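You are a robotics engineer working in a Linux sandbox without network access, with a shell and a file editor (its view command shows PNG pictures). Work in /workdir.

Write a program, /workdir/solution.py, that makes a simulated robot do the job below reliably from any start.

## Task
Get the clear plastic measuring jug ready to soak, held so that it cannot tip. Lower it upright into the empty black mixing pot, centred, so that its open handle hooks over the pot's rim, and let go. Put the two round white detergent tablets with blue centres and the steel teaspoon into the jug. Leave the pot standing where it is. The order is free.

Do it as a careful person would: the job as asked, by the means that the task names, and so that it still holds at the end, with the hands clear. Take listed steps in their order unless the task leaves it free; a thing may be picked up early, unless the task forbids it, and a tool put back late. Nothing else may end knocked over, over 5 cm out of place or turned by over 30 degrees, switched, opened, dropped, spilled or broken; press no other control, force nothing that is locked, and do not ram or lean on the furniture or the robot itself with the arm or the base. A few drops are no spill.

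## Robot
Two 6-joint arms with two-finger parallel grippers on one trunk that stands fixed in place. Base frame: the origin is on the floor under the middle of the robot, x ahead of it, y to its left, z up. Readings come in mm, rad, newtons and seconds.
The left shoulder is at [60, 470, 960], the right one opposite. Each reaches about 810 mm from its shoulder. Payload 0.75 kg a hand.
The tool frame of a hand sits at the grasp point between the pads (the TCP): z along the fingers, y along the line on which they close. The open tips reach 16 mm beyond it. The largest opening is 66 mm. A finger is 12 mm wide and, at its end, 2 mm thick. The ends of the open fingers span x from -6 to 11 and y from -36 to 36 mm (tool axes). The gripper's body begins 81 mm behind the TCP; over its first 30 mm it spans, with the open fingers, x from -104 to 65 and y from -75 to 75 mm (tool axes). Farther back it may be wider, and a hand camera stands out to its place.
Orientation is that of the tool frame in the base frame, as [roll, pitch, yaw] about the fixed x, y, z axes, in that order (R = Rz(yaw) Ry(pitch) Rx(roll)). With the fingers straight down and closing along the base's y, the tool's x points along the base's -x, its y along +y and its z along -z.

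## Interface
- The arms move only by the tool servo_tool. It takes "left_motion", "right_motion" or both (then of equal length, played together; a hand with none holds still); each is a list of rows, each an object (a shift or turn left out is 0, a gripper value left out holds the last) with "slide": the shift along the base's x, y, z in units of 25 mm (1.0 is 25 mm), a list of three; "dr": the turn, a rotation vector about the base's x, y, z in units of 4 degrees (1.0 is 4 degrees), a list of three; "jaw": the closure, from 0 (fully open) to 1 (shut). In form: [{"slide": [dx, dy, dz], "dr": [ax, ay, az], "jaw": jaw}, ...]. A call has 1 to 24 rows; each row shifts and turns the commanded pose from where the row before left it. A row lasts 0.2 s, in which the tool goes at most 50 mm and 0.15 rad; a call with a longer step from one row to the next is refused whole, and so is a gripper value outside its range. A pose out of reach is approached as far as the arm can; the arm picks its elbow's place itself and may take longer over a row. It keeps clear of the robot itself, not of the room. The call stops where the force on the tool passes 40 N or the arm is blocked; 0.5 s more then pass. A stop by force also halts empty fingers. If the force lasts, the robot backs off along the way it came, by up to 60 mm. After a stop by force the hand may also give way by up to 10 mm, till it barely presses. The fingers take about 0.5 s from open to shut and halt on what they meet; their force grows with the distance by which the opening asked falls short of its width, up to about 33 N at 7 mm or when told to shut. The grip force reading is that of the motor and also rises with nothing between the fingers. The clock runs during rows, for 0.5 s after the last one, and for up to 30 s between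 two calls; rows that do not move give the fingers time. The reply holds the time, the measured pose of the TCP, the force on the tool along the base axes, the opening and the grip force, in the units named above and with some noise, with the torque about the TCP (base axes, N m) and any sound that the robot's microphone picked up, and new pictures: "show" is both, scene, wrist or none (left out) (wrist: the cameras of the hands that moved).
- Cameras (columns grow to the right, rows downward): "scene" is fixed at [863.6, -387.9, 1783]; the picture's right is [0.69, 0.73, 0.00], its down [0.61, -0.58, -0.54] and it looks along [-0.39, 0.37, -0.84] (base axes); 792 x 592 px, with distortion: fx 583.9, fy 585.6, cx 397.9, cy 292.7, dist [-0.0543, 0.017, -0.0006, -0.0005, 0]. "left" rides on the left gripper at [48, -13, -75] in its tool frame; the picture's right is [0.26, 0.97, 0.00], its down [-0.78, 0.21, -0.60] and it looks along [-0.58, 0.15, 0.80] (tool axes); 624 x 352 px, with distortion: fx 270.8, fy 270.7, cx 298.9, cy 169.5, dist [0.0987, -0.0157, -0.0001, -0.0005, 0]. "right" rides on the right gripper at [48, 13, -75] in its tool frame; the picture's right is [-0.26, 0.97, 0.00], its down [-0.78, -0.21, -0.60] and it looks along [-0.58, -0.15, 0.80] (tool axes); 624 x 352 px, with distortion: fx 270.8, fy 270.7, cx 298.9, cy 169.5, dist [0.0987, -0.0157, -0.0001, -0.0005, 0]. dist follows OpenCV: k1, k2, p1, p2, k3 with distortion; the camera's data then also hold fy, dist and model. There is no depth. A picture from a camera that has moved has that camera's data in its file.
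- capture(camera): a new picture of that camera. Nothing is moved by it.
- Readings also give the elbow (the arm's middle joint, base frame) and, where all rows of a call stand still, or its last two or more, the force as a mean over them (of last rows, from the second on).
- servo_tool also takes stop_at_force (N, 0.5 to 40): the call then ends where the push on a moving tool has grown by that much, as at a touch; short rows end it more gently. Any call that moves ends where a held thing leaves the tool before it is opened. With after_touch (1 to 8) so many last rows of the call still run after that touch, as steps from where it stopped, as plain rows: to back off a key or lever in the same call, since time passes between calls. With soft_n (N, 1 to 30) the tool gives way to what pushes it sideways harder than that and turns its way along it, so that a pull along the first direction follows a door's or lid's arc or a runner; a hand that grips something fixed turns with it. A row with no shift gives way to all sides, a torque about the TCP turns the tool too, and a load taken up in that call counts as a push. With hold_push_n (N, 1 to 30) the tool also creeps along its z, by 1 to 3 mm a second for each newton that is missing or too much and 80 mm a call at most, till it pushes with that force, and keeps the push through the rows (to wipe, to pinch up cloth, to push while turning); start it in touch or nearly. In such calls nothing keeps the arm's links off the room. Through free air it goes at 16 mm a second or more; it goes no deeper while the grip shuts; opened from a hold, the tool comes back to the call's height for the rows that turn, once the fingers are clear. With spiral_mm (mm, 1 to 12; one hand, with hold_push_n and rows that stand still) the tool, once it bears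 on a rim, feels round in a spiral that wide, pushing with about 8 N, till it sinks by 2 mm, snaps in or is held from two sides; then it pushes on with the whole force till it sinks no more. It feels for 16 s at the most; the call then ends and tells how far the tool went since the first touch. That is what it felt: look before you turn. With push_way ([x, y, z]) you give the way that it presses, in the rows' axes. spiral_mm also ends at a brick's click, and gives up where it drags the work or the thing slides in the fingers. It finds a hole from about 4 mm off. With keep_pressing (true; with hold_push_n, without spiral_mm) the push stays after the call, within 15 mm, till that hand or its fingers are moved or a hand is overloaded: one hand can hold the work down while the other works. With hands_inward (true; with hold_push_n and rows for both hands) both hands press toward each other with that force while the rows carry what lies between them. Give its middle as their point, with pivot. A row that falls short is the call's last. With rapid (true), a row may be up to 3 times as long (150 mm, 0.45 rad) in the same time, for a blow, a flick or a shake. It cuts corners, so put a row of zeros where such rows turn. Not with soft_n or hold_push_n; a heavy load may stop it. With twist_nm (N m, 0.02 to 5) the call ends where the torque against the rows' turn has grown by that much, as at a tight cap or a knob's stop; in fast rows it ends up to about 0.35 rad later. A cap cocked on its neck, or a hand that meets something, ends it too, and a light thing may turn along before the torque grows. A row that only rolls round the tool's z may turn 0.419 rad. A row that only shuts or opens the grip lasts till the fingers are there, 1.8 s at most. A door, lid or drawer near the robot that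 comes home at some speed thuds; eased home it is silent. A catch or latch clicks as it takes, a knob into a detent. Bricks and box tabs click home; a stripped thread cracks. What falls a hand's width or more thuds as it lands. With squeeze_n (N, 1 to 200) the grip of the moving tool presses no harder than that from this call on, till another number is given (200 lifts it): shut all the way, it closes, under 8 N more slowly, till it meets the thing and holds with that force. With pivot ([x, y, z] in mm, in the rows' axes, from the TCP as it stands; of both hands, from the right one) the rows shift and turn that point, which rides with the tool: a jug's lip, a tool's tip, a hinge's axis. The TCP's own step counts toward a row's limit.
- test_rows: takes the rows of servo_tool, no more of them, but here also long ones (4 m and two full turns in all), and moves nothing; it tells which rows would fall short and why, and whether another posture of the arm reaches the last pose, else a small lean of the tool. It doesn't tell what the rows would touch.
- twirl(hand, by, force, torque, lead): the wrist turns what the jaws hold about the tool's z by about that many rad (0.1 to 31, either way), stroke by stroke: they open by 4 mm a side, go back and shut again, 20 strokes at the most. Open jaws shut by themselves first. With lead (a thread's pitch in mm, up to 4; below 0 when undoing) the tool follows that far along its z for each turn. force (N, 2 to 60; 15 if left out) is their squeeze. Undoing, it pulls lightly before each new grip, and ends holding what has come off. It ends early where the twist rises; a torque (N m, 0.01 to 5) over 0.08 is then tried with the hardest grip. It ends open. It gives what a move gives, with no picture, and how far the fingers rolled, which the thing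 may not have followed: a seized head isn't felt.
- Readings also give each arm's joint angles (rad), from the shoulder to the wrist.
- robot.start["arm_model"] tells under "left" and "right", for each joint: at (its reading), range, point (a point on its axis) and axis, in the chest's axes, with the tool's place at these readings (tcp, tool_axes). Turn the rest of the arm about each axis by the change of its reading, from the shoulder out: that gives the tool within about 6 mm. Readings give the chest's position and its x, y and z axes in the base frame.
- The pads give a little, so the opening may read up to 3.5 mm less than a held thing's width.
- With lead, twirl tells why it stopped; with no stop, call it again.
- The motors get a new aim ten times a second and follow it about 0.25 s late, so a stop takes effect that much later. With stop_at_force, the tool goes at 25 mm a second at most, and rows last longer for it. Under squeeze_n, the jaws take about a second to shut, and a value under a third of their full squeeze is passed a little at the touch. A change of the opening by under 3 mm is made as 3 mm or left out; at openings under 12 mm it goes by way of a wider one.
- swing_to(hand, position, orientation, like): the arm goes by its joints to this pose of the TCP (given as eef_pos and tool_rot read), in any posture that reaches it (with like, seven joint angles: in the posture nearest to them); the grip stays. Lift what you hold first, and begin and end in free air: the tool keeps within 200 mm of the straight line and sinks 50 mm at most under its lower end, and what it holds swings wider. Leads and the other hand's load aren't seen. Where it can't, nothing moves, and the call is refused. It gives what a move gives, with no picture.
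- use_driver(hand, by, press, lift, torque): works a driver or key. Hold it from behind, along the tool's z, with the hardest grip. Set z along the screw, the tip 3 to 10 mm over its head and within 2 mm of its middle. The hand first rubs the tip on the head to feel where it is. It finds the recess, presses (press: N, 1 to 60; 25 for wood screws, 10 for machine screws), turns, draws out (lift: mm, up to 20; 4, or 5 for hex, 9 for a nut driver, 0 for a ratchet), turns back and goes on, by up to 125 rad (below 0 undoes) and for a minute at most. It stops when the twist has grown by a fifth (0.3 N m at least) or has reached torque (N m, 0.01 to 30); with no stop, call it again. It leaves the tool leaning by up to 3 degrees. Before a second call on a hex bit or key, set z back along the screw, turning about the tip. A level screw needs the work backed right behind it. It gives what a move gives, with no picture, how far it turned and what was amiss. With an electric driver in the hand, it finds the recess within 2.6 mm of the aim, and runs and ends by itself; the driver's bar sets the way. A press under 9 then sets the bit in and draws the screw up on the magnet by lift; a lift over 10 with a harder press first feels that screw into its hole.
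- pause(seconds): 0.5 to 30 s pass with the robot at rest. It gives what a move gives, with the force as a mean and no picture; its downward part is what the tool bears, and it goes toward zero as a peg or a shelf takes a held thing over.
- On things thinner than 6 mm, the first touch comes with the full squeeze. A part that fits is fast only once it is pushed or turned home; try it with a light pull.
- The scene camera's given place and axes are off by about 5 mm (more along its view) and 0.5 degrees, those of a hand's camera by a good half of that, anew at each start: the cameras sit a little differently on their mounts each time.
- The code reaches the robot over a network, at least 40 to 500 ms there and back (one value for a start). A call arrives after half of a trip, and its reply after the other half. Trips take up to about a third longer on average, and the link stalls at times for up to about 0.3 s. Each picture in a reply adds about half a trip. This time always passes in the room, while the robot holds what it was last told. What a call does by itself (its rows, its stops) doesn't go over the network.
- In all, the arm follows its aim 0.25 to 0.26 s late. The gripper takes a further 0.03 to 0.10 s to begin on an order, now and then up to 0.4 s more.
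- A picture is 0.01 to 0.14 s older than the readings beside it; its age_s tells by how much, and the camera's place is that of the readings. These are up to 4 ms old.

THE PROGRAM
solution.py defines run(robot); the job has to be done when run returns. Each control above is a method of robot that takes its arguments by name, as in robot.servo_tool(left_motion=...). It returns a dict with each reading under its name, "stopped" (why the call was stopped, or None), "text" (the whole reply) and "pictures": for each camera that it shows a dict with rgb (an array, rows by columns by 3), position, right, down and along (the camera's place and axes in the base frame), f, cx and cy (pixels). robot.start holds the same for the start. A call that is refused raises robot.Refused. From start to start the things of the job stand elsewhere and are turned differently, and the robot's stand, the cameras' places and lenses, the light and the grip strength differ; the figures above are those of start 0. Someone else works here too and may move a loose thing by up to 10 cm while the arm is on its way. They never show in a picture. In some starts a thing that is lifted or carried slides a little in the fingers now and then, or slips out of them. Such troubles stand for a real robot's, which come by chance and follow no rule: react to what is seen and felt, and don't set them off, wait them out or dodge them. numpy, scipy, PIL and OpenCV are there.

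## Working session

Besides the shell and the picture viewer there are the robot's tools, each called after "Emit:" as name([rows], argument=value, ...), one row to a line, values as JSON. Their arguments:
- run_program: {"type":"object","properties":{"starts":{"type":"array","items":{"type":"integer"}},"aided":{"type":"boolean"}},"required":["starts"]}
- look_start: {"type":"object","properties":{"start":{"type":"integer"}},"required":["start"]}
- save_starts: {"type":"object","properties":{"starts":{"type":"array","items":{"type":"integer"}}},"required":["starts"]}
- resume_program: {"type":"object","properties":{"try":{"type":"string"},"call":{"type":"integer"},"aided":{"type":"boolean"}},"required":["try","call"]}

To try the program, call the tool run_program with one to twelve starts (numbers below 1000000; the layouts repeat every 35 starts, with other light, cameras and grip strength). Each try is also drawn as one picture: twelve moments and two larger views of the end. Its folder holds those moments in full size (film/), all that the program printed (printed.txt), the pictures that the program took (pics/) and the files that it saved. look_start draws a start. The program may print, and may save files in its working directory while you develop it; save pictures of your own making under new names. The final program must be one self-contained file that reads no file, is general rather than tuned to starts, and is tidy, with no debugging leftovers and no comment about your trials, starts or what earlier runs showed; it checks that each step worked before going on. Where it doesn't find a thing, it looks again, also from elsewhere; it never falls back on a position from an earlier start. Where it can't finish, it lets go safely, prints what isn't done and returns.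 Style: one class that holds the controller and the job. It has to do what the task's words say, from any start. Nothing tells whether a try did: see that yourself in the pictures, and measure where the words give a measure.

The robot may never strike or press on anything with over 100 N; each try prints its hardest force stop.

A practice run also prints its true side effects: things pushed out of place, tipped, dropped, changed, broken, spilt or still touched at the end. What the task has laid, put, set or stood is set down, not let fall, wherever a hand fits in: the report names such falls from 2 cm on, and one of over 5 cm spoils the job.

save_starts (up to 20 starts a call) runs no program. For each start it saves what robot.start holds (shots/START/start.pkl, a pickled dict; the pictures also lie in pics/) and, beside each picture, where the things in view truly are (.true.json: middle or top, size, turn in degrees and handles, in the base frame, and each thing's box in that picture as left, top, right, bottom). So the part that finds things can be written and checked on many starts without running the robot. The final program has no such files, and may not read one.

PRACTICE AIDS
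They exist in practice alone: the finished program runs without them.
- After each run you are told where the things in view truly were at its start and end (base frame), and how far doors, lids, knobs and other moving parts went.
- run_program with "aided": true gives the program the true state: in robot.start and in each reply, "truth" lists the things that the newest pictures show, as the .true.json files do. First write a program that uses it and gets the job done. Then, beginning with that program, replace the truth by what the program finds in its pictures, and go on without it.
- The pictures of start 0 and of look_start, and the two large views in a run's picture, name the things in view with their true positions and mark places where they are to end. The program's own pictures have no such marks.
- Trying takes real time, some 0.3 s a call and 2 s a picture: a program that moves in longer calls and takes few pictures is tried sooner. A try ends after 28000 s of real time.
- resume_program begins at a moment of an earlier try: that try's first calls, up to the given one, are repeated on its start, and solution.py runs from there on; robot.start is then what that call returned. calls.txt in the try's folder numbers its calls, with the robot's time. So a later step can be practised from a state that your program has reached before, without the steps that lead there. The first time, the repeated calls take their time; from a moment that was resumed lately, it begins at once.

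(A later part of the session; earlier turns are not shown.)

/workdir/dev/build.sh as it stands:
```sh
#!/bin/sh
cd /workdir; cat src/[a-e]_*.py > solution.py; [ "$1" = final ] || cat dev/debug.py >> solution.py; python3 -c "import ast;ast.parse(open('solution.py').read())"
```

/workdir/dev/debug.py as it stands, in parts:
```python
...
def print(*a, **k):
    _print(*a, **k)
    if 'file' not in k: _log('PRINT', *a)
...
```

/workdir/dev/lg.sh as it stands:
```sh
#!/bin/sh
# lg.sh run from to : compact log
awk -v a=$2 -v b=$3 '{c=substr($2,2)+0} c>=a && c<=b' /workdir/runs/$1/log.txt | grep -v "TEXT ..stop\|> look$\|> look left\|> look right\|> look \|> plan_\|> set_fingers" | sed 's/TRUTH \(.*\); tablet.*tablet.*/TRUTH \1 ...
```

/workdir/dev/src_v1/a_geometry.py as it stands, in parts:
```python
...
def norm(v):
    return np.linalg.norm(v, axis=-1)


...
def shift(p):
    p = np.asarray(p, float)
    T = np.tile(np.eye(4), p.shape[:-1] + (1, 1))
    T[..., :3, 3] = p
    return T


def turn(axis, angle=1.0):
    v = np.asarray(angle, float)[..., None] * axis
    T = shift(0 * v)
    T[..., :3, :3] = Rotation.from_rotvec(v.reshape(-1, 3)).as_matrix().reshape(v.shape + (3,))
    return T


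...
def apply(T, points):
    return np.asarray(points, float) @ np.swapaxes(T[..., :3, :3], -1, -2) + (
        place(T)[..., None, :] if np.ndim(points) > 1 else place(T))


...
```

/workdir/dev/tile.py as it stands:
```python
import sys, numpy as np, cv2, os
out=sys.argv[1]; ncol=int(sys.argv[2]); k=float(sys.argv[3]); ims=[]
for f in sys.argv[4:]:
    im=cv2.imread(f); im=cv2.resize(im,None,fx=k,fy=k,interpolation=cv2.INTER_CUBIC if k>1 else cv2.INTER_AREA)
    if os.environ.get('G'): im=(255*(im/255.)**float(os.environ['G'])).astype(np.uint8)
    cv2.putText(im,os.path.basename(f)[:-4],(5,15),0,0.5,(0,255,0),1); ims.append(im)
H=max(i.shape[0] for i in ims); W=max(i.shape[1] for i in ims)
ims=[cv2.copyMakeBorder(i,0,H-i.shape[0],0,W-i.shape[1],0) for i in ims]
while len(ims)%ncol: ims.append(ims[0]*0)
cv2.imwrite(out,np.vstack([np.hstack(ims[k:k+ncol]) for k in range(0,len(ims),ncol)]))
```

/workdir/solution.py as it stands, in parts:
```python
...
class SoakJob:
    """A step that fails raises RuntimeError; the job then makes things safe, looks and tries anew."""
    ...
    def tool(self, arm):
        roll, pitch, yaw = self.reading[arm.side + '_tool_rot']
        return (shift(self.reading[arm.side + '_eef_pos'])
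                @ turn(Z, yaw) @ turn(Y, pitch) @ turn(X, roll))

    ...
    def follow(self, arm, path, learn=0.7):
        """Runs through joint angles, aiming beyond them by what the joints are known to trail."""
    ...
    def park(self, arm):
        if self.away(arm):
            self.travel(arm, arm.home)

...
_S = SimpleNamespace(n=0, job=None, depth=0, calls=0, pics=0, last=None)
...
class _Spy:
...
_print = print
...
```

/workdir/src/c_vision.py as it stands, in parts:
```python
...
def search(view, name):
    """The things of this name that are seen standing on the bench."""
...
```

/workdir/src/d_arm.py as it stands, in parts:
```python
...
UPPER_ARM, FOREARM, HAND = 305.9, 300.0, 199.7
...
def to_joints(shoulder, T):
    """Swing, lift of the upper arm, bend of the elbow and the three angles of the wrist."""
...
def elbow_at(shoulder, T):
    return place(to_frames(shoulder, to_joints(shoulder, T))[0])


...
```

```bash
cd /workdir; dev/lg.sh 016_start8 5 23 200; head -40 runs/016_start8/calls.txt | cut -c1-200
```

```text
 15.0 c5 at [-4.8 -1.2 -1.4] [-0.3 1.1 0.9]  F [ 1.4 -1. 6.9] w 66.1
 15.0 c5 > size_up left jug [7.8 57.2 141.7 | -174.9 -41.9 170.6]
 15.0 c5 > go_and_look left 300 [455.7 191.3 1000.5 | -174.9 -41.9 -94.5] 
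 16.2 c6 width 66.1 grip 0.2
 16.2 c6 > travel left [474.7 254.1 1114.1 | -157.2 -33.8 -111.5]
 19.9 c7 at [-3.3 -2.8 -7.8] [1.5 0.8 0.7]  F [-16.5 5.5 -7.5] w 66.1
 19.9 c8 TRUTH jug [508. 189. 932.] yaw 94.0 {'tilt': 0}; pot [408. -42. 927.] yaw -127.0 {'tilt': 0}
 19.9 c8 track jug d008 q=0.76 [519.9 187.5 853.3 | -3.7 -4.3 91.7] moved [ 6.5 -1. -5.5] [ 4.5 -3.4 -3.3]
 19.9 c8 > close_in left jug [48.8 31.3 142.4 | 175.1 -38.9 -56.9] 75 30
 19.9 c8 > travel left [432.6 198.5 1050.3 | 177.4 -44.3 33.2]
 30.1 c10 at [-4.3 -2.4 -2. ] [0.8 1.8 0.4]  F [ 2.8 -3.8 6.5] w 66.1
 30.1 c11 TRUTH jug [508. 189. 932.] yaw 94.0 {'tilt': 0}; pot [408. -42. 927.] yaw -127.0 {'tilt': 0}
 30.1 c11 track jug d011 q=0.69 [515.3 170.1 869.7 | -2.8 -3.8 89.5] moved [ -4.6 -17.4 16.4] [-0.5 0.9 -2.2]
 30.1 c11 > glide left [459.1 200.3 1035.2 | 177.4 -43.3 31.0] 12 2.5
 33.6 c13 at [-0.7 0.5 -2.2] [ 0.5 0.6 -0.1]  F [-1.1 -1.1 -1. ] w 66.1
 33.6 c14 TRUTH jug [508. 189. 932.] yaw 94.0 {'tilt': 0}; pot [408. -42. 927.] yaw -127.0 {'tilt': 0}
 33.6 c14 track jug d014 q=0.71 [513.7 172.5 867.9 | -2.6 -4.1 88.8] moved [-1.5 2.4 -1.8] [ 0.3 0.2 -0.7]
 35.7 c15 width 40.0 grip 0.1
 35.7 c15 > glide left [476.9 211.8 1011.9 | 177.9 -43.3 29.9] 6 2
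 38.7 c17 at [-0.1 0.8 -0.8] [ 0. -0. 0.1]  F [ 3.2 -5. 4.4] w 40.0
 38.7 c17 > grip left jug [49.6 31.4 141.5 | 175.1 -38.9 -56.8]
 40.2 c18 width 4.3 grip 25.8
 46.7 c20 > lower_jug left pot 
 46.7 c20 > jug_from_pot [2.1 -0.6 160.8 | -2.1 -5.0 49.5] 15
 46.7 c21 TRUTH jug [ 422. -16. 1088.] yaw 59.0 {'tilt': 1}; pot [408. -42. 927.] yaw -127.0 {'tilt': 0}
 46.7 c21 track pot d021 q=0.61 [415.5 -27.0 863.3 | 0.0 -0.0 -0.0] moved [ 1.6 -0.3 3.3] [ 0. -0. -0.]
 46.7 c21 track o138 d021 q=0.65 [418.3 -10.5 1011.3 | -0.6 -1.6 56.4] moved [ 0.7 17.1 -12.9] [-1.8 3.3 7. ]
 46.7 c22 TRUTH jug [ 422. -17. 1089.] yaw 59.0 {'tilt': 1}; pot [408. -42. 927.] yaw -127.0 {'tilt': 0}
 46.7 c22 track pot d022 q=0.80 [410.1 -40.9 861.9 | 0.6 0.3 0.0] moved [ -3.8 -14.3 1.9] [0.6 0.3 0. ]
 46.7 c22 track o138 d022 q=0.41 [408.4 -63.3 985.8 | -1.1 1.3 49.9] moved [ -4.7 -20.1 -36.9] [-4.8 4.5 0.5]
 46.7 c22 => jug in pot [1.3 16.1 146.4 | -0.7 -1.3 57.5]
 46.7 c22 > glide left [416.3 13.8 1179.8 | 178.0 -42.2 -9.3] 7 2
 46.7 c22 PRINT Trouble: a pose is out of reach
 46.7 c22 > make_safe
 46.7 c22 > put_back left
1 4.1 s servo_tool
2 7.6 s servo_tool
3 7.8 s capture
4 11.7 s servo_tool
5 15.0 s servo_tool
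6 16.2 s servo_tool
7 19.9 s servo_tool
8 20.1 s capture
9 26.4 s servo_tool
10 30.1 s servo_tool
11 30.3 s capture
12 32.6 s servo_tool
13 33.6 s servo_tool
14 33.8 s capture
15 35.7 s servo_tool
16 37.8 s servo_tool
17 38.7 s servo_tool
18 40.2 s servo_tool
19 45.8 s servo_tool
20 46.7 s servo_tool
21 46.9 s capture
22 48.5 s capture
23 54.7 s servo_tool
24 55.8 s servo_tool
25 57.1 s servo_tool
26 58.0 s servo_tool
27 58.9 s servo_tool
28 59.9 s servo_tool
29 60.8 s servo_tool
30 61.7 s servo_tool
31 62.6 s servo_tool
32 63.6 s servo_tool
33 64.5 s servo_tool
34 65.4 s servo_tool
35 66.3 s servo_tool
36 67.6 s servo_tool
37 69.9 s servo_tool
38 72.3 s servo_tool
39 77.8 s servo_tool
40 78.7 s servo_tool
```

```bash
cd /workdir; cat > dev/fric.py <<'E'
import sys,re,glob
exec(''.join(open(f).read() for f in sorted(glob.glob('/workdir/src/[a-d]_*.py'))))
np.set_printoptions(precision=2,suppress=True,linewidth=200)
def P(s):
    v=[float(x) for x in re.findall(r'-?\d+\.?\d*',s)]; T=shift(v[:3]); T[:3,:3]=Rotation.from_euler('xyz',v[3:6],degrees=True).as_matrix(); return T
for run in sys.argv[1:]:
    rows=[]; st=[]
    for l in open(f'runs/{run}/log.txt'):
        m=re.search(r'> (glide|travel) (left|right) (\[.*?\])',l)
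        if m: st=(m.group(1),m.group(2),P(m.group(3)))
        if 'feel_down' in l: st=None
        m=re.search(r' at \[.* F \[(.*?)\]',l)
        if m and st:
            F=np.array(m.group(1).split(),float); sh=np.array([60,470*(1 if st[1]=='left' else -1),960.]); T=st[2]
            q=to_joints(sh,T); w=apply(T,-HAND*Z); e=elbow_at(sh,T); ax=apply(turn(Z,q[0]),Y)
            tau=np.array([np.cross(w-sh,F)[2],np.cross(w-sh,F)@ax,np.cross(w-e,F)@ax])/1000
            rows.append([q[2],norm(F),*tau]); st=None
    r=np.array(rows); print(run,len(r),'tau pct 5/25/75/95',*[np.percentile(r[:,k],[5,25,75,95]) for k in (2,3,4)], 'maxF',r[r[:,1].argmax()][:2])
    if run==sys.argv[1]: print(r[np.argsort(-r[:,1])[:14]])
E
python3 dev/fric.py 016_start19 016_start8 016_start5 016_start12 014_start0 014_start1 014_start2
python3 - <<'E'
import glob
exec(''.join(open(f).read() for f in sorted(glob.glob('/workdir/src/[a-d]_*.py'))))
for v in ([367.4,-43.0,1164.0,-171.3,-40.4,-94.1],[416.3,13.8,1179.8,178.0,-42.2,-9.3]):
    T=shift(v[:3]); T[:3,:3]=Rotation.from_euler('xyz',v[3:6],degrees=True).as_matrix(); print(to_joints(np.array([60,470,960.]),T).round(2))
E
```

```text
016_start19 138 tau pct 5/25/75/95 [-0.55 -0.26  0.31  0.53] [-2.8  -2.17  2.49  4.08] [-2.04 -1.57  1.55  2.19] maxF [ 0.78 32.73]
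[[ 0.78 32.73  0.45  4.55 -1.38]
 [ 0.81 32.18  0.76  5.21 -1.08]
 [ 0.53 32.14  0.52  3.78 -0.63]
 [ 0.93 31.08  0.7   5.13 -1.5 ]
 [ 0.9  30.83  0.45  5.15 -1.3 ]
 [ 0.63 30.62 -0.68  3.72 -0.98]
 [ 0.52 30.03 -0.22 -1.35 -2.99]
 [ 0.37 28.83  0.22 -1.91  0.65]
 [ 0.61 28.81  1.02 -2.08  1.56]
 [ 0.37 28.72 -1.12 -2.38  0.41]
 [ 0.92 28.57 -0.15  3.89 -1.78]
 [ 0.37 28.56  0.74 -1.86  0.66]
 [ 0.66 28.48 -0.47  4.87 -0.25]
 [ 0.49 28.01  0.08 -0.98 -2.56]]
016_start8 66 tau pct 5/25/75/95 [-0.61 -0.31  0.21  0.7 ] [-2.75 -1.77  3.28  4.66] [-2.45 -2.02  1.73  2.68] maxF [ 0.36 37.63]
016_start5 40 tau pct 5/25/75/95 [-0.71 -0.35  0.31  0.57] [-2.85 -2.19  2.79  4.23] [-1.76 -1.33  1.23  2.52] maxF [ 0.58 31.96]
016_start12 42 tau pct 5/25/75/95 [-0.62 -0.25  0.35  0.73] [-3.33 -2.53  2.76  4.21] [-2.24 -1.82  0.7   2.89] maxF [ 0.58 37.46]
014_start0 47 tau pct 5/25/75/95 [-0.61 -0.22  0.24  0.72] [-2.69 -2.13  3.16  3.98] [-2.19 -1.45  1.42  2.78] maxF [ 0.6  35.67]
014_start1 41 tau pct 5/25/75/95 [-0.43 -0.17  0.45  0.65] [-2.73 -2.26  2.82  4.39] [-2.18 -1.54  1.45  2.39] maxF [ 0.52 36.36]
014_start2 45 tau pct 5/25/75/95 [-0.48 -0.29  0.31  0.59] [-3.05 -2.33  3.18  3.96] [-2.06 -1.46  1.62  2.7 ] maxF [ 0.69 33.14]
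[-0.93  0.75  0.37 -0.32  1.37 -2.53]
[-1.09  0.92  0.    0.54  1.67  2.44]
```

```bash
cd /workdir; dev/lg.sh 016_start8 128 181 170 | grep -v "track \|TRUTH\|width" | head -90
```

```text
 253.6 c128 > glide left [461.4 170.8 995.0 | -168.7 -39.0 -87.6] 6 2
 256.8 c130 at [ 0.2 -0.3 -0.7] [ 0.1 -0.2 0.1]  F [-6.3 3.2 -0.3] w 39.7
 256.8 c130 > grip left jug [7.4 57.2 141.0 | -174.7 -41.8 170.6]
 264.9 c133 > lower_jug left pot 
 264.9 c133 > jug_from_pot [-5.0 0.8 153.4 | -4.5 -3.5 94.5] 15
 264.9 c135 => jug in pot [-9.4 21.5 148.8 | -1.3 -3.6 98.2]
 264.9 c135 > glide left [351.9 -40.7 1164.0 | -170.1 -41.3 -98.0] 7 2
 272.5 c140 at [1.2 0.3 0.3] [ 0.1 -0.2 0.1]  F [ 1.8 -1. -7.3] w 5.2
 272.5 c140 > jug_from_pot [1.3 4.6 162.6 | -0.3 -0.0 98.4] 4
 272.5 c142 => jug in pot [-5.1 6.2 157.4 | -0.1 -0.2 98.0]
 272.5 c142 > glide left [357.7 -42.2 1169.0 | -169.9 -41.4 -98.0] 7 2
 277.9 c145 at [ 0.5 -0. -1.2] [0.1 0.2 0. ]  F [-19.2 23.9 -20.4] w 5.2
 277.9 c145 > jug_from_pot [-0.5 4.2 160.6 | 0.2 -0.1 98.0] 4
 277.9 c147 => jug in pot [6.3 2.2 169.4 | 0.7 -0.2 95.3]
 277.9 c147 > glide left [349.7 -40.0 1159.5 | -169.1 -41.4 -98.5] 7 2
 282.7 c149 at [-0.2 0.2 -1.2] [ 0.3 -0.1 -0.2]  F [ -0.1 0.9 -12. ] w 5.2
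 282.7 c149 > jug_from_pot [-0.4 4.7 160.9 | -0.1 -0.3 95.1] 4
 282.7 c151 => jug in pot [-7.4 6.5 150.9 | -0.7 0.2 98.1]
 282.7 c151 > glide left [358.1 -42.4 1170.3 | -170.0 -41.1 -98.1] 7 2
 287.5 c153 at [-0.2 -0.6 0.1] [-0.2 0.4 -0.2]  F [-12.6 16.4 -13.5] w 5.2
 287.5 c153 > jug_from_pot [-1.7 2.8 161.7 | 0.4 0.1 98.0] 4
 287.5 c155 => jug in pot [5.0 1.0 171.0 | 1.2 0.2 97.9]
 287.5 c155 > glide left [349.6 -40.9 1160.0 | -169.1 -40.8 -98.9] 7 2
 293.0 c158 at [-1. 0.3 -0. ] [ 0.2 -0. -0.1]  F [ 2.9 -3. -7.1] w 5.2
 293.0 c158 > jug_from_pot [-1.5 4.5 162.0 | -0.0 -0.2 97.7] 4
 293.0 c160 => jug in pot [-8.9 5.9 151.0 | -0.9 0.0 97.7]
 293.0 c160 > glide left [359.2 -42.3 1172.1 | -170.3 -40.9 -98.2] 7 2
 297.8 c162 at [ 0.3 -0.3 1.4] [-0.2 0. -0.2]  F [-19.6 24.3 -21. ] w 5.2
 297.8 c162 > jug_from_pot [-0.2 3.0 163.4 | 0.0 0.2 97.5] 4
 297.8 c164 => jug in pot [7.8 1.7 173.9 | 0.6 0.2 98.2]
 297.8 c164 > glide left [349.8 -40.9 1160.9 | -169.5 -40.7 -99.0] 7 2
 302.7 c166 at [ 0.2 1. -0.5] [ 0.4 -0.5 -0.2]  F [ 7.8 -10. -0.8] w 5.2
 302.7 c166 > jug_from_pot [0.9 5.6 162.1 | -0.6 -0.3 98.0] 4
 302.7 c168 => jug in pot [-8.4 7.1 150.3 | -1.1 0.1 98.1]
 302.7 c168 > glide left [360.5 -42.8 1173.4 | -170.3 -40.5 -98.7] 7 2
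 308.4 c172 STOPPED stopped in row 1 (left hand): the force on the tool passed its limit at 40 N (the readings are from after the stop); the commanded pose is now the mea
 309.2 c172 PRINT Trouble: stopped in row 1 (left hand): the force on the tool passed its limit at 40 N (the readings are from after the stop); the commanded pose is now 
 309.2 c172 > make_safe
 309.2 c172 > put_back left
 309.2 c173 STOPPED stopped in row 3 (left hand): the force on the tool passed its limit at 40 N (the readings are from after the stop); the commanded pose is now the mea
 310.4 c173 PRINT Trouble: stopped in row 3 (left hand): the force on the tool passed its limit at 40 N (the readings are from after the stop); the commanded pose is now 
 310.4 c173 > let_go left
 311.7 c174 > rise left 70
 314.2 c175 > rise right 70
 316.6 c176 > survey {}
 316.6 c176 > travel left [299.9 470.0 1160.0 | 180.0 0.0 180.0]
 320.7 c177 at [-6.9 0. 9.5] [-0.9 0.8 -1. ]  F [11.7 -0.8 9.6] w 20.0
 320.7 c177 > travel right [299.9 -470.0 1160.0 | 180.0 0.0 180.0]
 324.1 c178 at [ 3.1 -3.7 5.7] [-0.4 -1.3 -0.7]  F [ 4. 0.6 -3.2] w 66.1
 324.1 c179 pot [414.4 -24.2 860.3 | 0.0 0.0 -0.0]
 324.1 c179 jug [416.8 -25.3 882.3 | -0.7 2.7 116.5]
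 324.1 c179 tablet [647.9 -75.8 859.9 | 0.0 0.0 0.0]
 324.1 c179 tablet [552.5 -214.8 859.9 | 0.0 0.0 -0.0]
 324.1 c179 spoon [721.0 -187.4 859.6 | 0.0 0.0 117.8]
 324.1 c179 seat [2.4 -1.1 22.0 | -0.7 2.7 116.5]
 324.1 c179 > look_into_jug right
 324.1 c179 > go_and_look right 200 [303.0 -473.7 1165.7 | -179.6 1.3 179.3] 
 328.4 c180 > travel right [402.9 -34.8 1136.8 | 162.6 -27.3 131.2]
 332.4 c181 at [-6.8 5.3 -9.6] [-1.8 0.1 -0.9]  F [-21.7 -20.8 -17.1] w 66.1
```

```bash
cd /workdir; dev/lg.sh 016_start8 149 168 170 | grep  "track \|TRUTH\|=>\| at " | cut -c1-125; python3 - <<'E'
import glob
exec(''.join(open(f).read() for f in sorted(glob.glob('/workdir/src/[a-d]_*.py'))))
for v in ([349.6,-40.9,1160.0,-169.1,-40.8,-98.9],[359.2,-42.3,1172.1,-170.3,-40.9,-98.2]):
    T=shift(v[:3]); T[:3,:3]=Rotation.from_euler('xyz',v[3:6],degrees=True).as_matrix(); print(to_joints(np.array([60,470,960.]),T).round(2))
E
```

```text
 282.7 c149 at [-0.2 0.2 -1.2] [ 0.3 -0.1 -0.2]  F [ -0.1 0.9 -12. ] w 5.2
 282.7 c150 TRUTH jug [ 405. -22. 1094.] yaw 98.0 {'tilt': 1}; pot [408. -42. 927.] yaw -127.0 {'tilt': 0}
 282.7 c150 track pot d150 q=0.60 [415.5 -26.9 862.2 | 0.0 -0.0 -0.0] moved [-0.1 -0. -0.5] [ 0. -0. -0.]
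 282.7 c150 track o138 d150 q=0.65 [413.5 -21.8 1020.7 | -0.1 -0.3 97.3] moved [-1.4 0.5 -2.3] [-0.1 0.1 2.2]
 282.7 c150 track o138 d150 q=0.66 [407.2 -19.7 1014.2 | -0.3 -0.4 97.2] moved [-7.7 2.6 -8.9] [ 0.1 -0.1 2.1]
 282.7 c151 TRUTH jug [ 405. -22. 1094.] yaw 98.0 {'tilt': 1}; pot [408. -42. 927.] yaw -127.0 {'tilt': 0}
 282.7 c151 track pot d151 q=0.80 [410.2 -41.0 861.7 | 0.6 0.4 -3.3] moved [ 0. -0.3 0.4] [ 0.1 -0.1 0. ]
 282.7 c151 track o138 d151 q=0.49 [410.8 -38.2 1023.6 | -0.6 -0.6 93.6] moved [-0.2 -0.2 0.9] [-0.4 -0.8 1.8]
 282.7 c151 track o138 d151 q=0.52 [416.8 -26.1 1008.7 | 6.0 7.4 86.9] moved [ 5.8 11.8 -13.9] [-8.3 5.9 -5.3]
 282.7 c151 => jug in pot [-7.4 6.5 150.9 | -0.7 0.2 98.1]
 287.5 c153 at [-0.2 -0.6 0.1] [-0.2 0.4 -0.2]  F [-12.6 16.4 -13.5] w 5.2
 287.5 c154 TRUTH jug [ 412. -26. 1105.] yaw 97.0 {'tilt': 2}; pot [408. -42. 927.] yaw -127.0 {'tilt': 0}
 287.5 c154 track pot d154 q=0.61 [415.4 -26.9 863.0 | 0.0 -0.0 -0.0] moved [-0.1 0. 0.8] [ 0. -0. -0.]
 287.5 c154 track o138 d154 q=0.67 [412.2 -23.8 1024.8 | 0.7 -0.2 97.1] moved [-1.3 0.5 0.1] [ 0.2 0.4 -0.9]
 287.5 c154 track o138 d154 q=0.67 [411.7 -23.5 1024.5 | 0.8 -0.3 97.0] moved [-1.9 0.7 -0.2] [ 0.3 0.5 -1. ]
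 287.5 c155 TRUTH jug [ 412. -26. 1105.] yaw 97.0 {'tilt': 2}; pot [408. -42. 927.] yaw -127.0 {'tilt': 0}
 287.5 c155 track pot d155 q=0.80 [410.2 -40.8 861.2 | 0.4 0.5 -10.4] moved [ 0. 0.2 -0.5] [-0.1 0.1 -0. ]
 287.5 c155 track o138 d155 q=0.47 [418.2 -40.6 1031.8 | 0.6 0.3 90.3] moved [ 8. -1.4 8.9] [-0.7 -0.2 2.7]
 287.5 c155 track o138 d155 q=0.43 [409.7 -54.3 1011.3 | 1.9 -1.6 91.4] moved [ -0.5 -15.1 -11.6] [1.2 1.1 3.8]
 287.5 c155 => jug in pot [5.0 1.0 171.0 | 1.2 0.2 97.9]
 293.0 c158 at [-1. 0.3 -0. ] [ 0.2 -0. -0.1]  F [ 2.9 -3. -7.1] w 5.2
 293.0 c159 TRUTH jug [ 404. -23. 1095.] yaw 97.0 {'tilt': 1}; pot [408. -42. 927.] yaw -127.0 {'tilt': 0}
 293.0 c159 track pot d159 q=0.60 [415.6 -27.0 862.7 | 0.0 -0.0 -0.0] moved [ 0.2 -0.1 -0.3] [ 0. -0. -0.]
 293.0 c159 track o138 d159 q=0.66 [412.0 -22.2 1021.8 | -0.1 -0.6 97.1] moved [-2. 0.5 -2.8] [ 0.4 0. -0.7]
 293.0 c159 track o138 d159 q=0.67 [406.3 -20.3 1015.8 | -0.3 -0.8 96.9] moved [-7.7 2.4 -8.8] [ 0.6 -0.2 -0.8]
 293.0 c160 TRUTH jug [ 404. -23. 1096.] yaw 97.0 {'tilt': 1}; pot [408. -42. 927.] yaw -127.0 {'tilt': 0}
 293.0 c160 track pot d160 q=0.80 [410.1 -41.0 861.7 | 0.6 0.4 -6.7] moved [-0.1 -0.2 0.4] [ 0.1 -0. 0. ]
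 293.0 c160 track o138 d160 q=0.47 [411.8 -37.2 1023.6 | -0.0 -0.2 94.4] moved [ 1.5 0.9 -0.1] [-0.6 -0.4 3.3]
 293.0 c160 track o138 d160 q=0.51 [428.2 -11.4 1011.0 | -1.4 -3.8 86.6] moved [ 18. 26.6 -12.7] [ 2.9 -1.8 -4.5]
 293.0 c160 => jug in pot [-8.9 5.9 151.0 | -0.9 0.0 97.7]
 297.8 c162 at [ 0.3 -0.3 1.4] [-0.2 0. -0.2]  F [-19.6 24.3 -21. ] w 5.2
 297.8 c163 TRUTH jug [ 414. -25. 1108.] yaw 96.0 {'tilt': 1}; pot [408. -42. 927.] yaw -127.0 {'tilt': 0}
 297.8 c163 track pot d163 q=0.61 [415.8 -27.1 863.6 | 0.1 -0.0 -0.0] moved [ 0.2 -0.1 1. ] [ 0. -0. -0.]
 297.8 c163 track o138 d163 q=0.67 [414.4 -23.2 1027.6 | 0.2 -0.3 96.6] moved [-1. 1.1 0.6] [ 0.4 0.3 -0.9]
 297.8 c163 track o138 d163 q=0.67 [414.7 -23.1 1028.1 | 0.3 -0.4 96.6] moved [-0.8 1.2 1.1] [ 0.5 0.4 -0.9]
 297.8 c164 TRUTH jug [ 414. -25. 1108.] yaw 96.0 {'tilt': 1}; pot [408. -42. 927.] yaw -127.0 {'tilt': 0}
 297.8 c164 track pot d164 q=0.80 [410.2 -40.6 860.9 | 0.4 0.6 -10.3] moved [ 0. 0.4 -0.7] [-0.2 0.1 -0. ]
 297.8 c164 track o138 d164 q=0.47 [421.2 -39.4 1032.9 | 1.0 1.1 91.2] moved [ 9.4 -0.5 8.6] [-1.3 0.5 4. ]
 297.8 c164 track o138 d164 q=0.42 [420.9 -34.9 1004.0 | 2.7 1.1 90.7] moved [ 9.1 4. -20.4] [-1.3 2.2 3.5]
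 297.8 c164 => jug in pot [7.8 1.7 173.9 | 0.6 0.2 98.2]
 302.7 c166 at [ 0.2 1. -0.5] [ 0.4 -0.5 -0.2]  F [ 7.8 -10. -0.8] w 5.2
 302.7 c167 TRUTH jug [ 406. -22. 1096.] yaw 97.0 {'tilt': 0}; pot [408. -42. 927.] yaw -127.0 {'tilt': 0}
 302.7 c167 track pot d167 q=0.59 [416.0 -27.1 863.1 | 0.1 -0.0 -0.0] moved [ 0.2 -0. -0.6] [ 0. -0. -0.]
 302.7 c167 track o138 d167 q=0.65 [414.1 -21.2 1022.5 | -0.4 -0.7 96.9] moved [-2.7 0.4 -2.7] [ 0.3 0.3 -1.2]
 302.7 c167 track o138 d167 q=0.66 [408.2 -19.2 1016.5 | -0.5 -0.9 96.7] moved [-8.6 2.5 -8.6] [ 0.6 0.2 -1.3]
 302.7 c168 TRUTH jug [ 406. -22. 1096.] yaw 97.0 {'tilt': 0}; pot [408. -42. 927.] yaw -127.0 {'tilt': 0}
 302.7 c168 track pot d168 q=0.80 [410.1 -40.8 861.9 | 0.6 0.5 -5.4] moved [-0. -0.3 1. ] [ 0.2 -0.1 0. ]
 302.7 c168 track o138 d168 q=0.44 [413.1 -36.3 1023.9 | 0.1 -0.3 94.8] moved [ 0.4 0.8 -0.1] [-0.7 0.2 2.2]
 302.7 c168 track o138 d168 q=0.49 [429.8 -10.2 1011.3 | -2.4 -3.4 96.2] moved [ 17. 26.9 -12.7] [ 2.6 -2. 3.5]
 302.7 c168 => jug in pot [-8.4 7.1 150.3 | -1.1 0.1 98.1]
[-0.95  0.65  0.56 -0.34  1.27 -2.44]
[-0.93  0.74  0.36 -0.35  1.39 -2.47]
```

```bash
cd /workdir; python3 dev/tile.py /tmp/t.png 1 1 runs/016_start8/d151.jpg runs/016_start8/d155.jpg; ls runs/016_start8/pics | sed -n 1,6p
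```

```text
000_left.json
000_left.png
000_right.json
000_right.png
000_scene.json
000_scene.png
```

View /tmp/t.png

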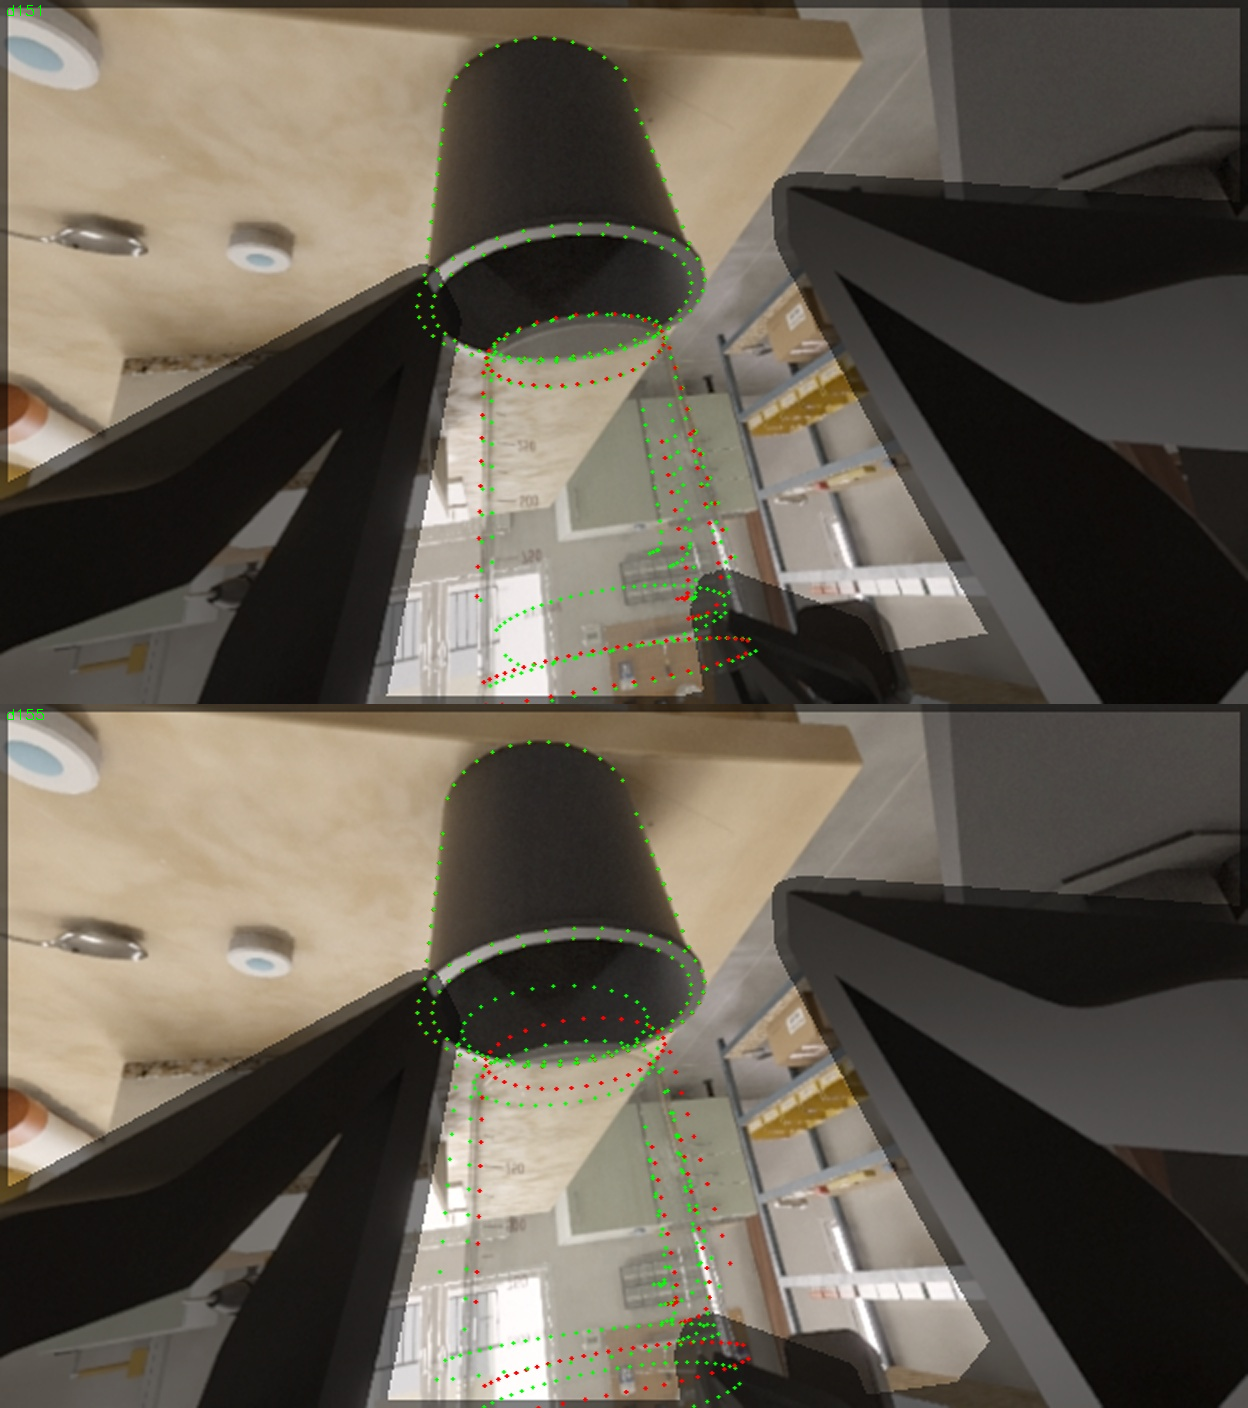

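```bash
cd /workdir; cat > dev/x_force.py <<'E'

def run(robot):
    j = SoakJob(_Spy(robot)); _S.job = j
    arm = j.arms[0]
    j.park(arm)
    def Q(b, elev):   # wrist direction elev from vertical
        return np.array([-0.3, elev - b / 2, b, 0, 1.0, 0])
    for elev in (0.93, 1.3):
      for lo, hi in ((0.3, 0.55), (0.55, 0.8), (0.8, 1.1)):
        res = []
        for step in (0.015, 0.04, 0.1, 0.2):
            for a, b in ((hi, lo), (lo, hi)):
                for _ in range(4):
                    try:
                        q0 = to_joints(arm.shoulder, j.tool(arm)); n = int(np.abs(Q(a, elev) - q0).max() / 0.06) + 1
                        if np.abs(Q(a, elev) - q0).max() > 0.03: j.follow(arm, np.linspace(q0, Q(a, elev), n + 1)[1:])
                        break
                    except RuntimeError: pass
                n = int(np.ceil(abs(a - b) / step))
                try:
                    j.follow(arm, np.linspace(Q(a, elev), Q(b, elev), n + 1)[1:]); res.append('%.0f' % norm(np.array(j.reading['left_force'])))
                except RuntimeError as e:
                    res.append('STOP@%.2f' % to_joints(arm.shoulder, j.tool(arm))[2])
            res.append('|')
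        _print(elev, lo, hi, *res)
E
dev/build.sh; cat dev/x_force.py >> solution.py
```

```text
(no output)
```

Emit:
run_program(starts=[19,8,12], aided=true)

```text
start 19: the program ran to its end; ended at 129 s after 63 calls; force stops 9, the hardest at 40 N; side effects: none; picture: runs/017_start19/film.png
truly, at the start (base frame, mm): measuring jug middle [566.0, 136.0, 932.0], turned -61.0 degrees; mixing pot middle [426.0, -36.0, 927.0], turned -132.0 degrees; detergent tablet middle [643.0, -92.0, 868.0], turned 45.0 degrees; detergent tablet middle [549.0, -85.0, 868.0], turned -150.0 degrees; teaspoon middle [626.0, -246.0, 867.0], turned -68.0 degrees
truly, at the end (base frame, mm): measuring jug middle [566.0, 136.0, 932.0], turned -61.0 degrees; mixing pot middle [426.0, -36.0, 927.0], turned -132.0 degrees; detergent tablet middle [643.0, -92.0, 868.0], turned 45.0 degrees; detergent tablet middle [549.0, -85.0, 868.0], turned -150.0 degrees; teaspoon middle [626.0, -246.0, 867.0], turned -68.0 degrees; front right carcass screw middle [756.0, 91.0, 1023.0], slid to 0.0 (shut -1.0, open 23.0); narrow carcass middle [940.0, 148.0, 926.0], turned 45.0 degrees; carcass side middle [940.0, 148.0, 1001.0], turned 45.0 degrees; cam lock middle [1002.0, 380.0, 865.0], turned -158.0 degrees
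truly, parts that move: front right carcass screw slides from -1 (shut) to 23 (open) mm: 0 at the start, 0 to 0 on the way, 0 at the end; back right carcass screw slides from -1 (shut) to 23 (open) mm: 0 at the start, 0 to 0 on the way, 0 at the end
0.93 0.3 0.55 3 24 | 36 35 | 35 36 | 35 35 |
0.93 0.55 0.8 11 30 | 30 29 | 33 30 | 30 29 |
0.93 0.8 1.1 28 23 | 17 24 | 27 23 | 26 22 |
1.3 0.3 0.55 19 STOP@0.35 | 35 STOP@0.42 | 35 STOP@0.38 | 36 38 |
1.3 0.55 0.8 34 27 | 36 31 | 26 33 | 33 30 |
1.3 0.8 1.1 27 24 | 24 24 | 23 19 | 26 24 |

start 8: the program ran to its end; ended at 137 s after 66 calls; force stops 10, the hardest at 40 N; side effects: none; picture: runs/017_start8/film.png
truly, at the start (base frame, mm): measuring jug middle [508.0, 189.0, 932.0], turned 94.0 degrees; mixing pot middle [408.0, -42.0, 927.0], turned -127.0 degrees; detergent tablet middle [643.0, -92.0, 868.0], turned 45.0 degrees; detergent tablet middle [547.0, -233.0, 868.0], turned 0.0 degrees; teaspoon middle [719.0, -204.0, 867.0], turned 117.0 degrees
truly, at the end (base frame, mm): measuring jug middle [508.0, 189.0, 932.0], turned 94.0 degrees; mixing pot middle [408.0, -42.0, 927.0], turned -127.0 degrees; detergent tablet middle [643.0, -92.0, 868.0], turned 45.0 degrees; detergent tablet middle [547.0, -233.0, 868.0], turned 0.0 degrees; teaspoon middle [719.0, -204.0, 867.0], turned 117.0 degrees; front right carcass screw middle [756.0, 91.0, 1023.0], slid to 0.0 (shut -1.0, open 23.0); narrow carcass middle [940.0, 148.0, 926.0], turned 45.0 degrees; carcass side middle [940.0, 148.0, 1001.0], turned 45.0 degrees; front left carcass screw middle [998.0, 333.0, 1023.0], slid to 0.0 (shut -1.0, open 23.0)
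truly, parts that move: front right carcass screw slides from -1 (shut) to 23 (open) mm: 0 at the start, 0 to 0 on the way, 0 at the end; front left carcass screw slides from -1 (shut) to 23 (open) mm: 0 at the start, 0 to 0 on the way, 0 at the end; back right carcass screw slides from -1 (shut) to 23 (open) mm: 0 at the start, 0 to 0 on the way, 0 at the end
0.93 0.3 0.55 33 STOP@0.32 | 15 37 | 35 36 | 36 37 |
0.93 0.55 0.8 18 32 | 22 29 | 31 30 | 32 30 |
0.93 0.8 1.1 27 21 | 27 24 | 26 25 | 27 16 |
1.3 0.3 0.55 11 STOP@0.40 | 10 STOP@0.35 | 33 STOP@0.39 | 35 STOP@0.40 |
1.3 0.55 0.8 26 32 | 34 33 | 35 33 | 34 33 |
1.3 0.8 1.1 28 24 | 29 25 | 28 21 | 26 24 |

start 12: the program ran to its end; ended at 125 s after 58 calls; force stops 0; side effects: water jug tipped; water jug is still touched; picture: runs/017_start12/film.png
truly, at the start (base frame, mm): measuring jug middle [592.0, 264.0, 932.0], turned -35.0 degrees; mixing pot middle [380.0, 223.0, 927.0], turned -139.0 degrees; detergent tablet middle [643.0, 120.0, 868.0], turned 45.0 degrees; detergent tablet middle [444.0, 102.0, 868.0], turned -82.0 degrees; teaspoon middle [587.0, -1.0, 867.0], turned -176.0 degrees
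truly, at the end (base frame, mm): measuring jug middle [473.0, 313.0, 914.0], turned -105.0 degrees; mixing pot middle [357.0, 215.0, 927.0], turned -133.0 degrees; detergent tablet middle [643.0, 120.0, 868.0], turned 45.0 degrees; detergent tablet middle [444.0, 102.0, 868.0], turned -82.0 degrees; teaspoon middle [587.0, -1.0, 867.0], turned -176.0 degrees; front right carcass screw middle [760.0, 306.0, 1023.0], slid to 0.0 (shut -1.0, open 23.0); back right carcass screw middle [886.0, 178.0, 1023.0], slid to 0.0 (shut -1.0, open 23.0); narrow carcass middle [942.0, 361.0, 926.0], turned 45.0 degrees; carcass side middle [945.0, 362.0, 1001.0], turned 45.0 degrees
truly, parts that move: front right carcass screw slides from -1 (shut) to 23 (open) mm: 0 at the start, 0 to 0 on the way, 0 at the end; back right carcass screw slides from -1 (shut) to 23 (open) mm: 0 at the start, 0 to 0 on the way, 0 at the end; sealant gun rod slides from -1 (shut) to 70 (open) mm: -0 at the start, -0 to -0 on the way, -0 at the end; sealant gun trigger slides from 0 (shut) to 20 (open) mm: -0 at the start, -0 to -0 on the way, -0 at the end
0.93 0.3 0.55 33 33 | 33 35 | 33 34 | 30 24 |
0.93 0.55 0.8 31 24 | 28 28 | 30 28 | 30 26 |
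0.93 0.8 1.1 23 22 | 26 21 | 25 21 | 24 20 |
1.3 0.3 0.55 32 36 | 33 35 | 5 36 | 34 33 |
1.3 0.55 0.8 32 28 | 32 31 | 25 27 | 30 29 |
1.3 0.8 1.1 26 23 | 25 23 | 26 23 | 23 23 |
```

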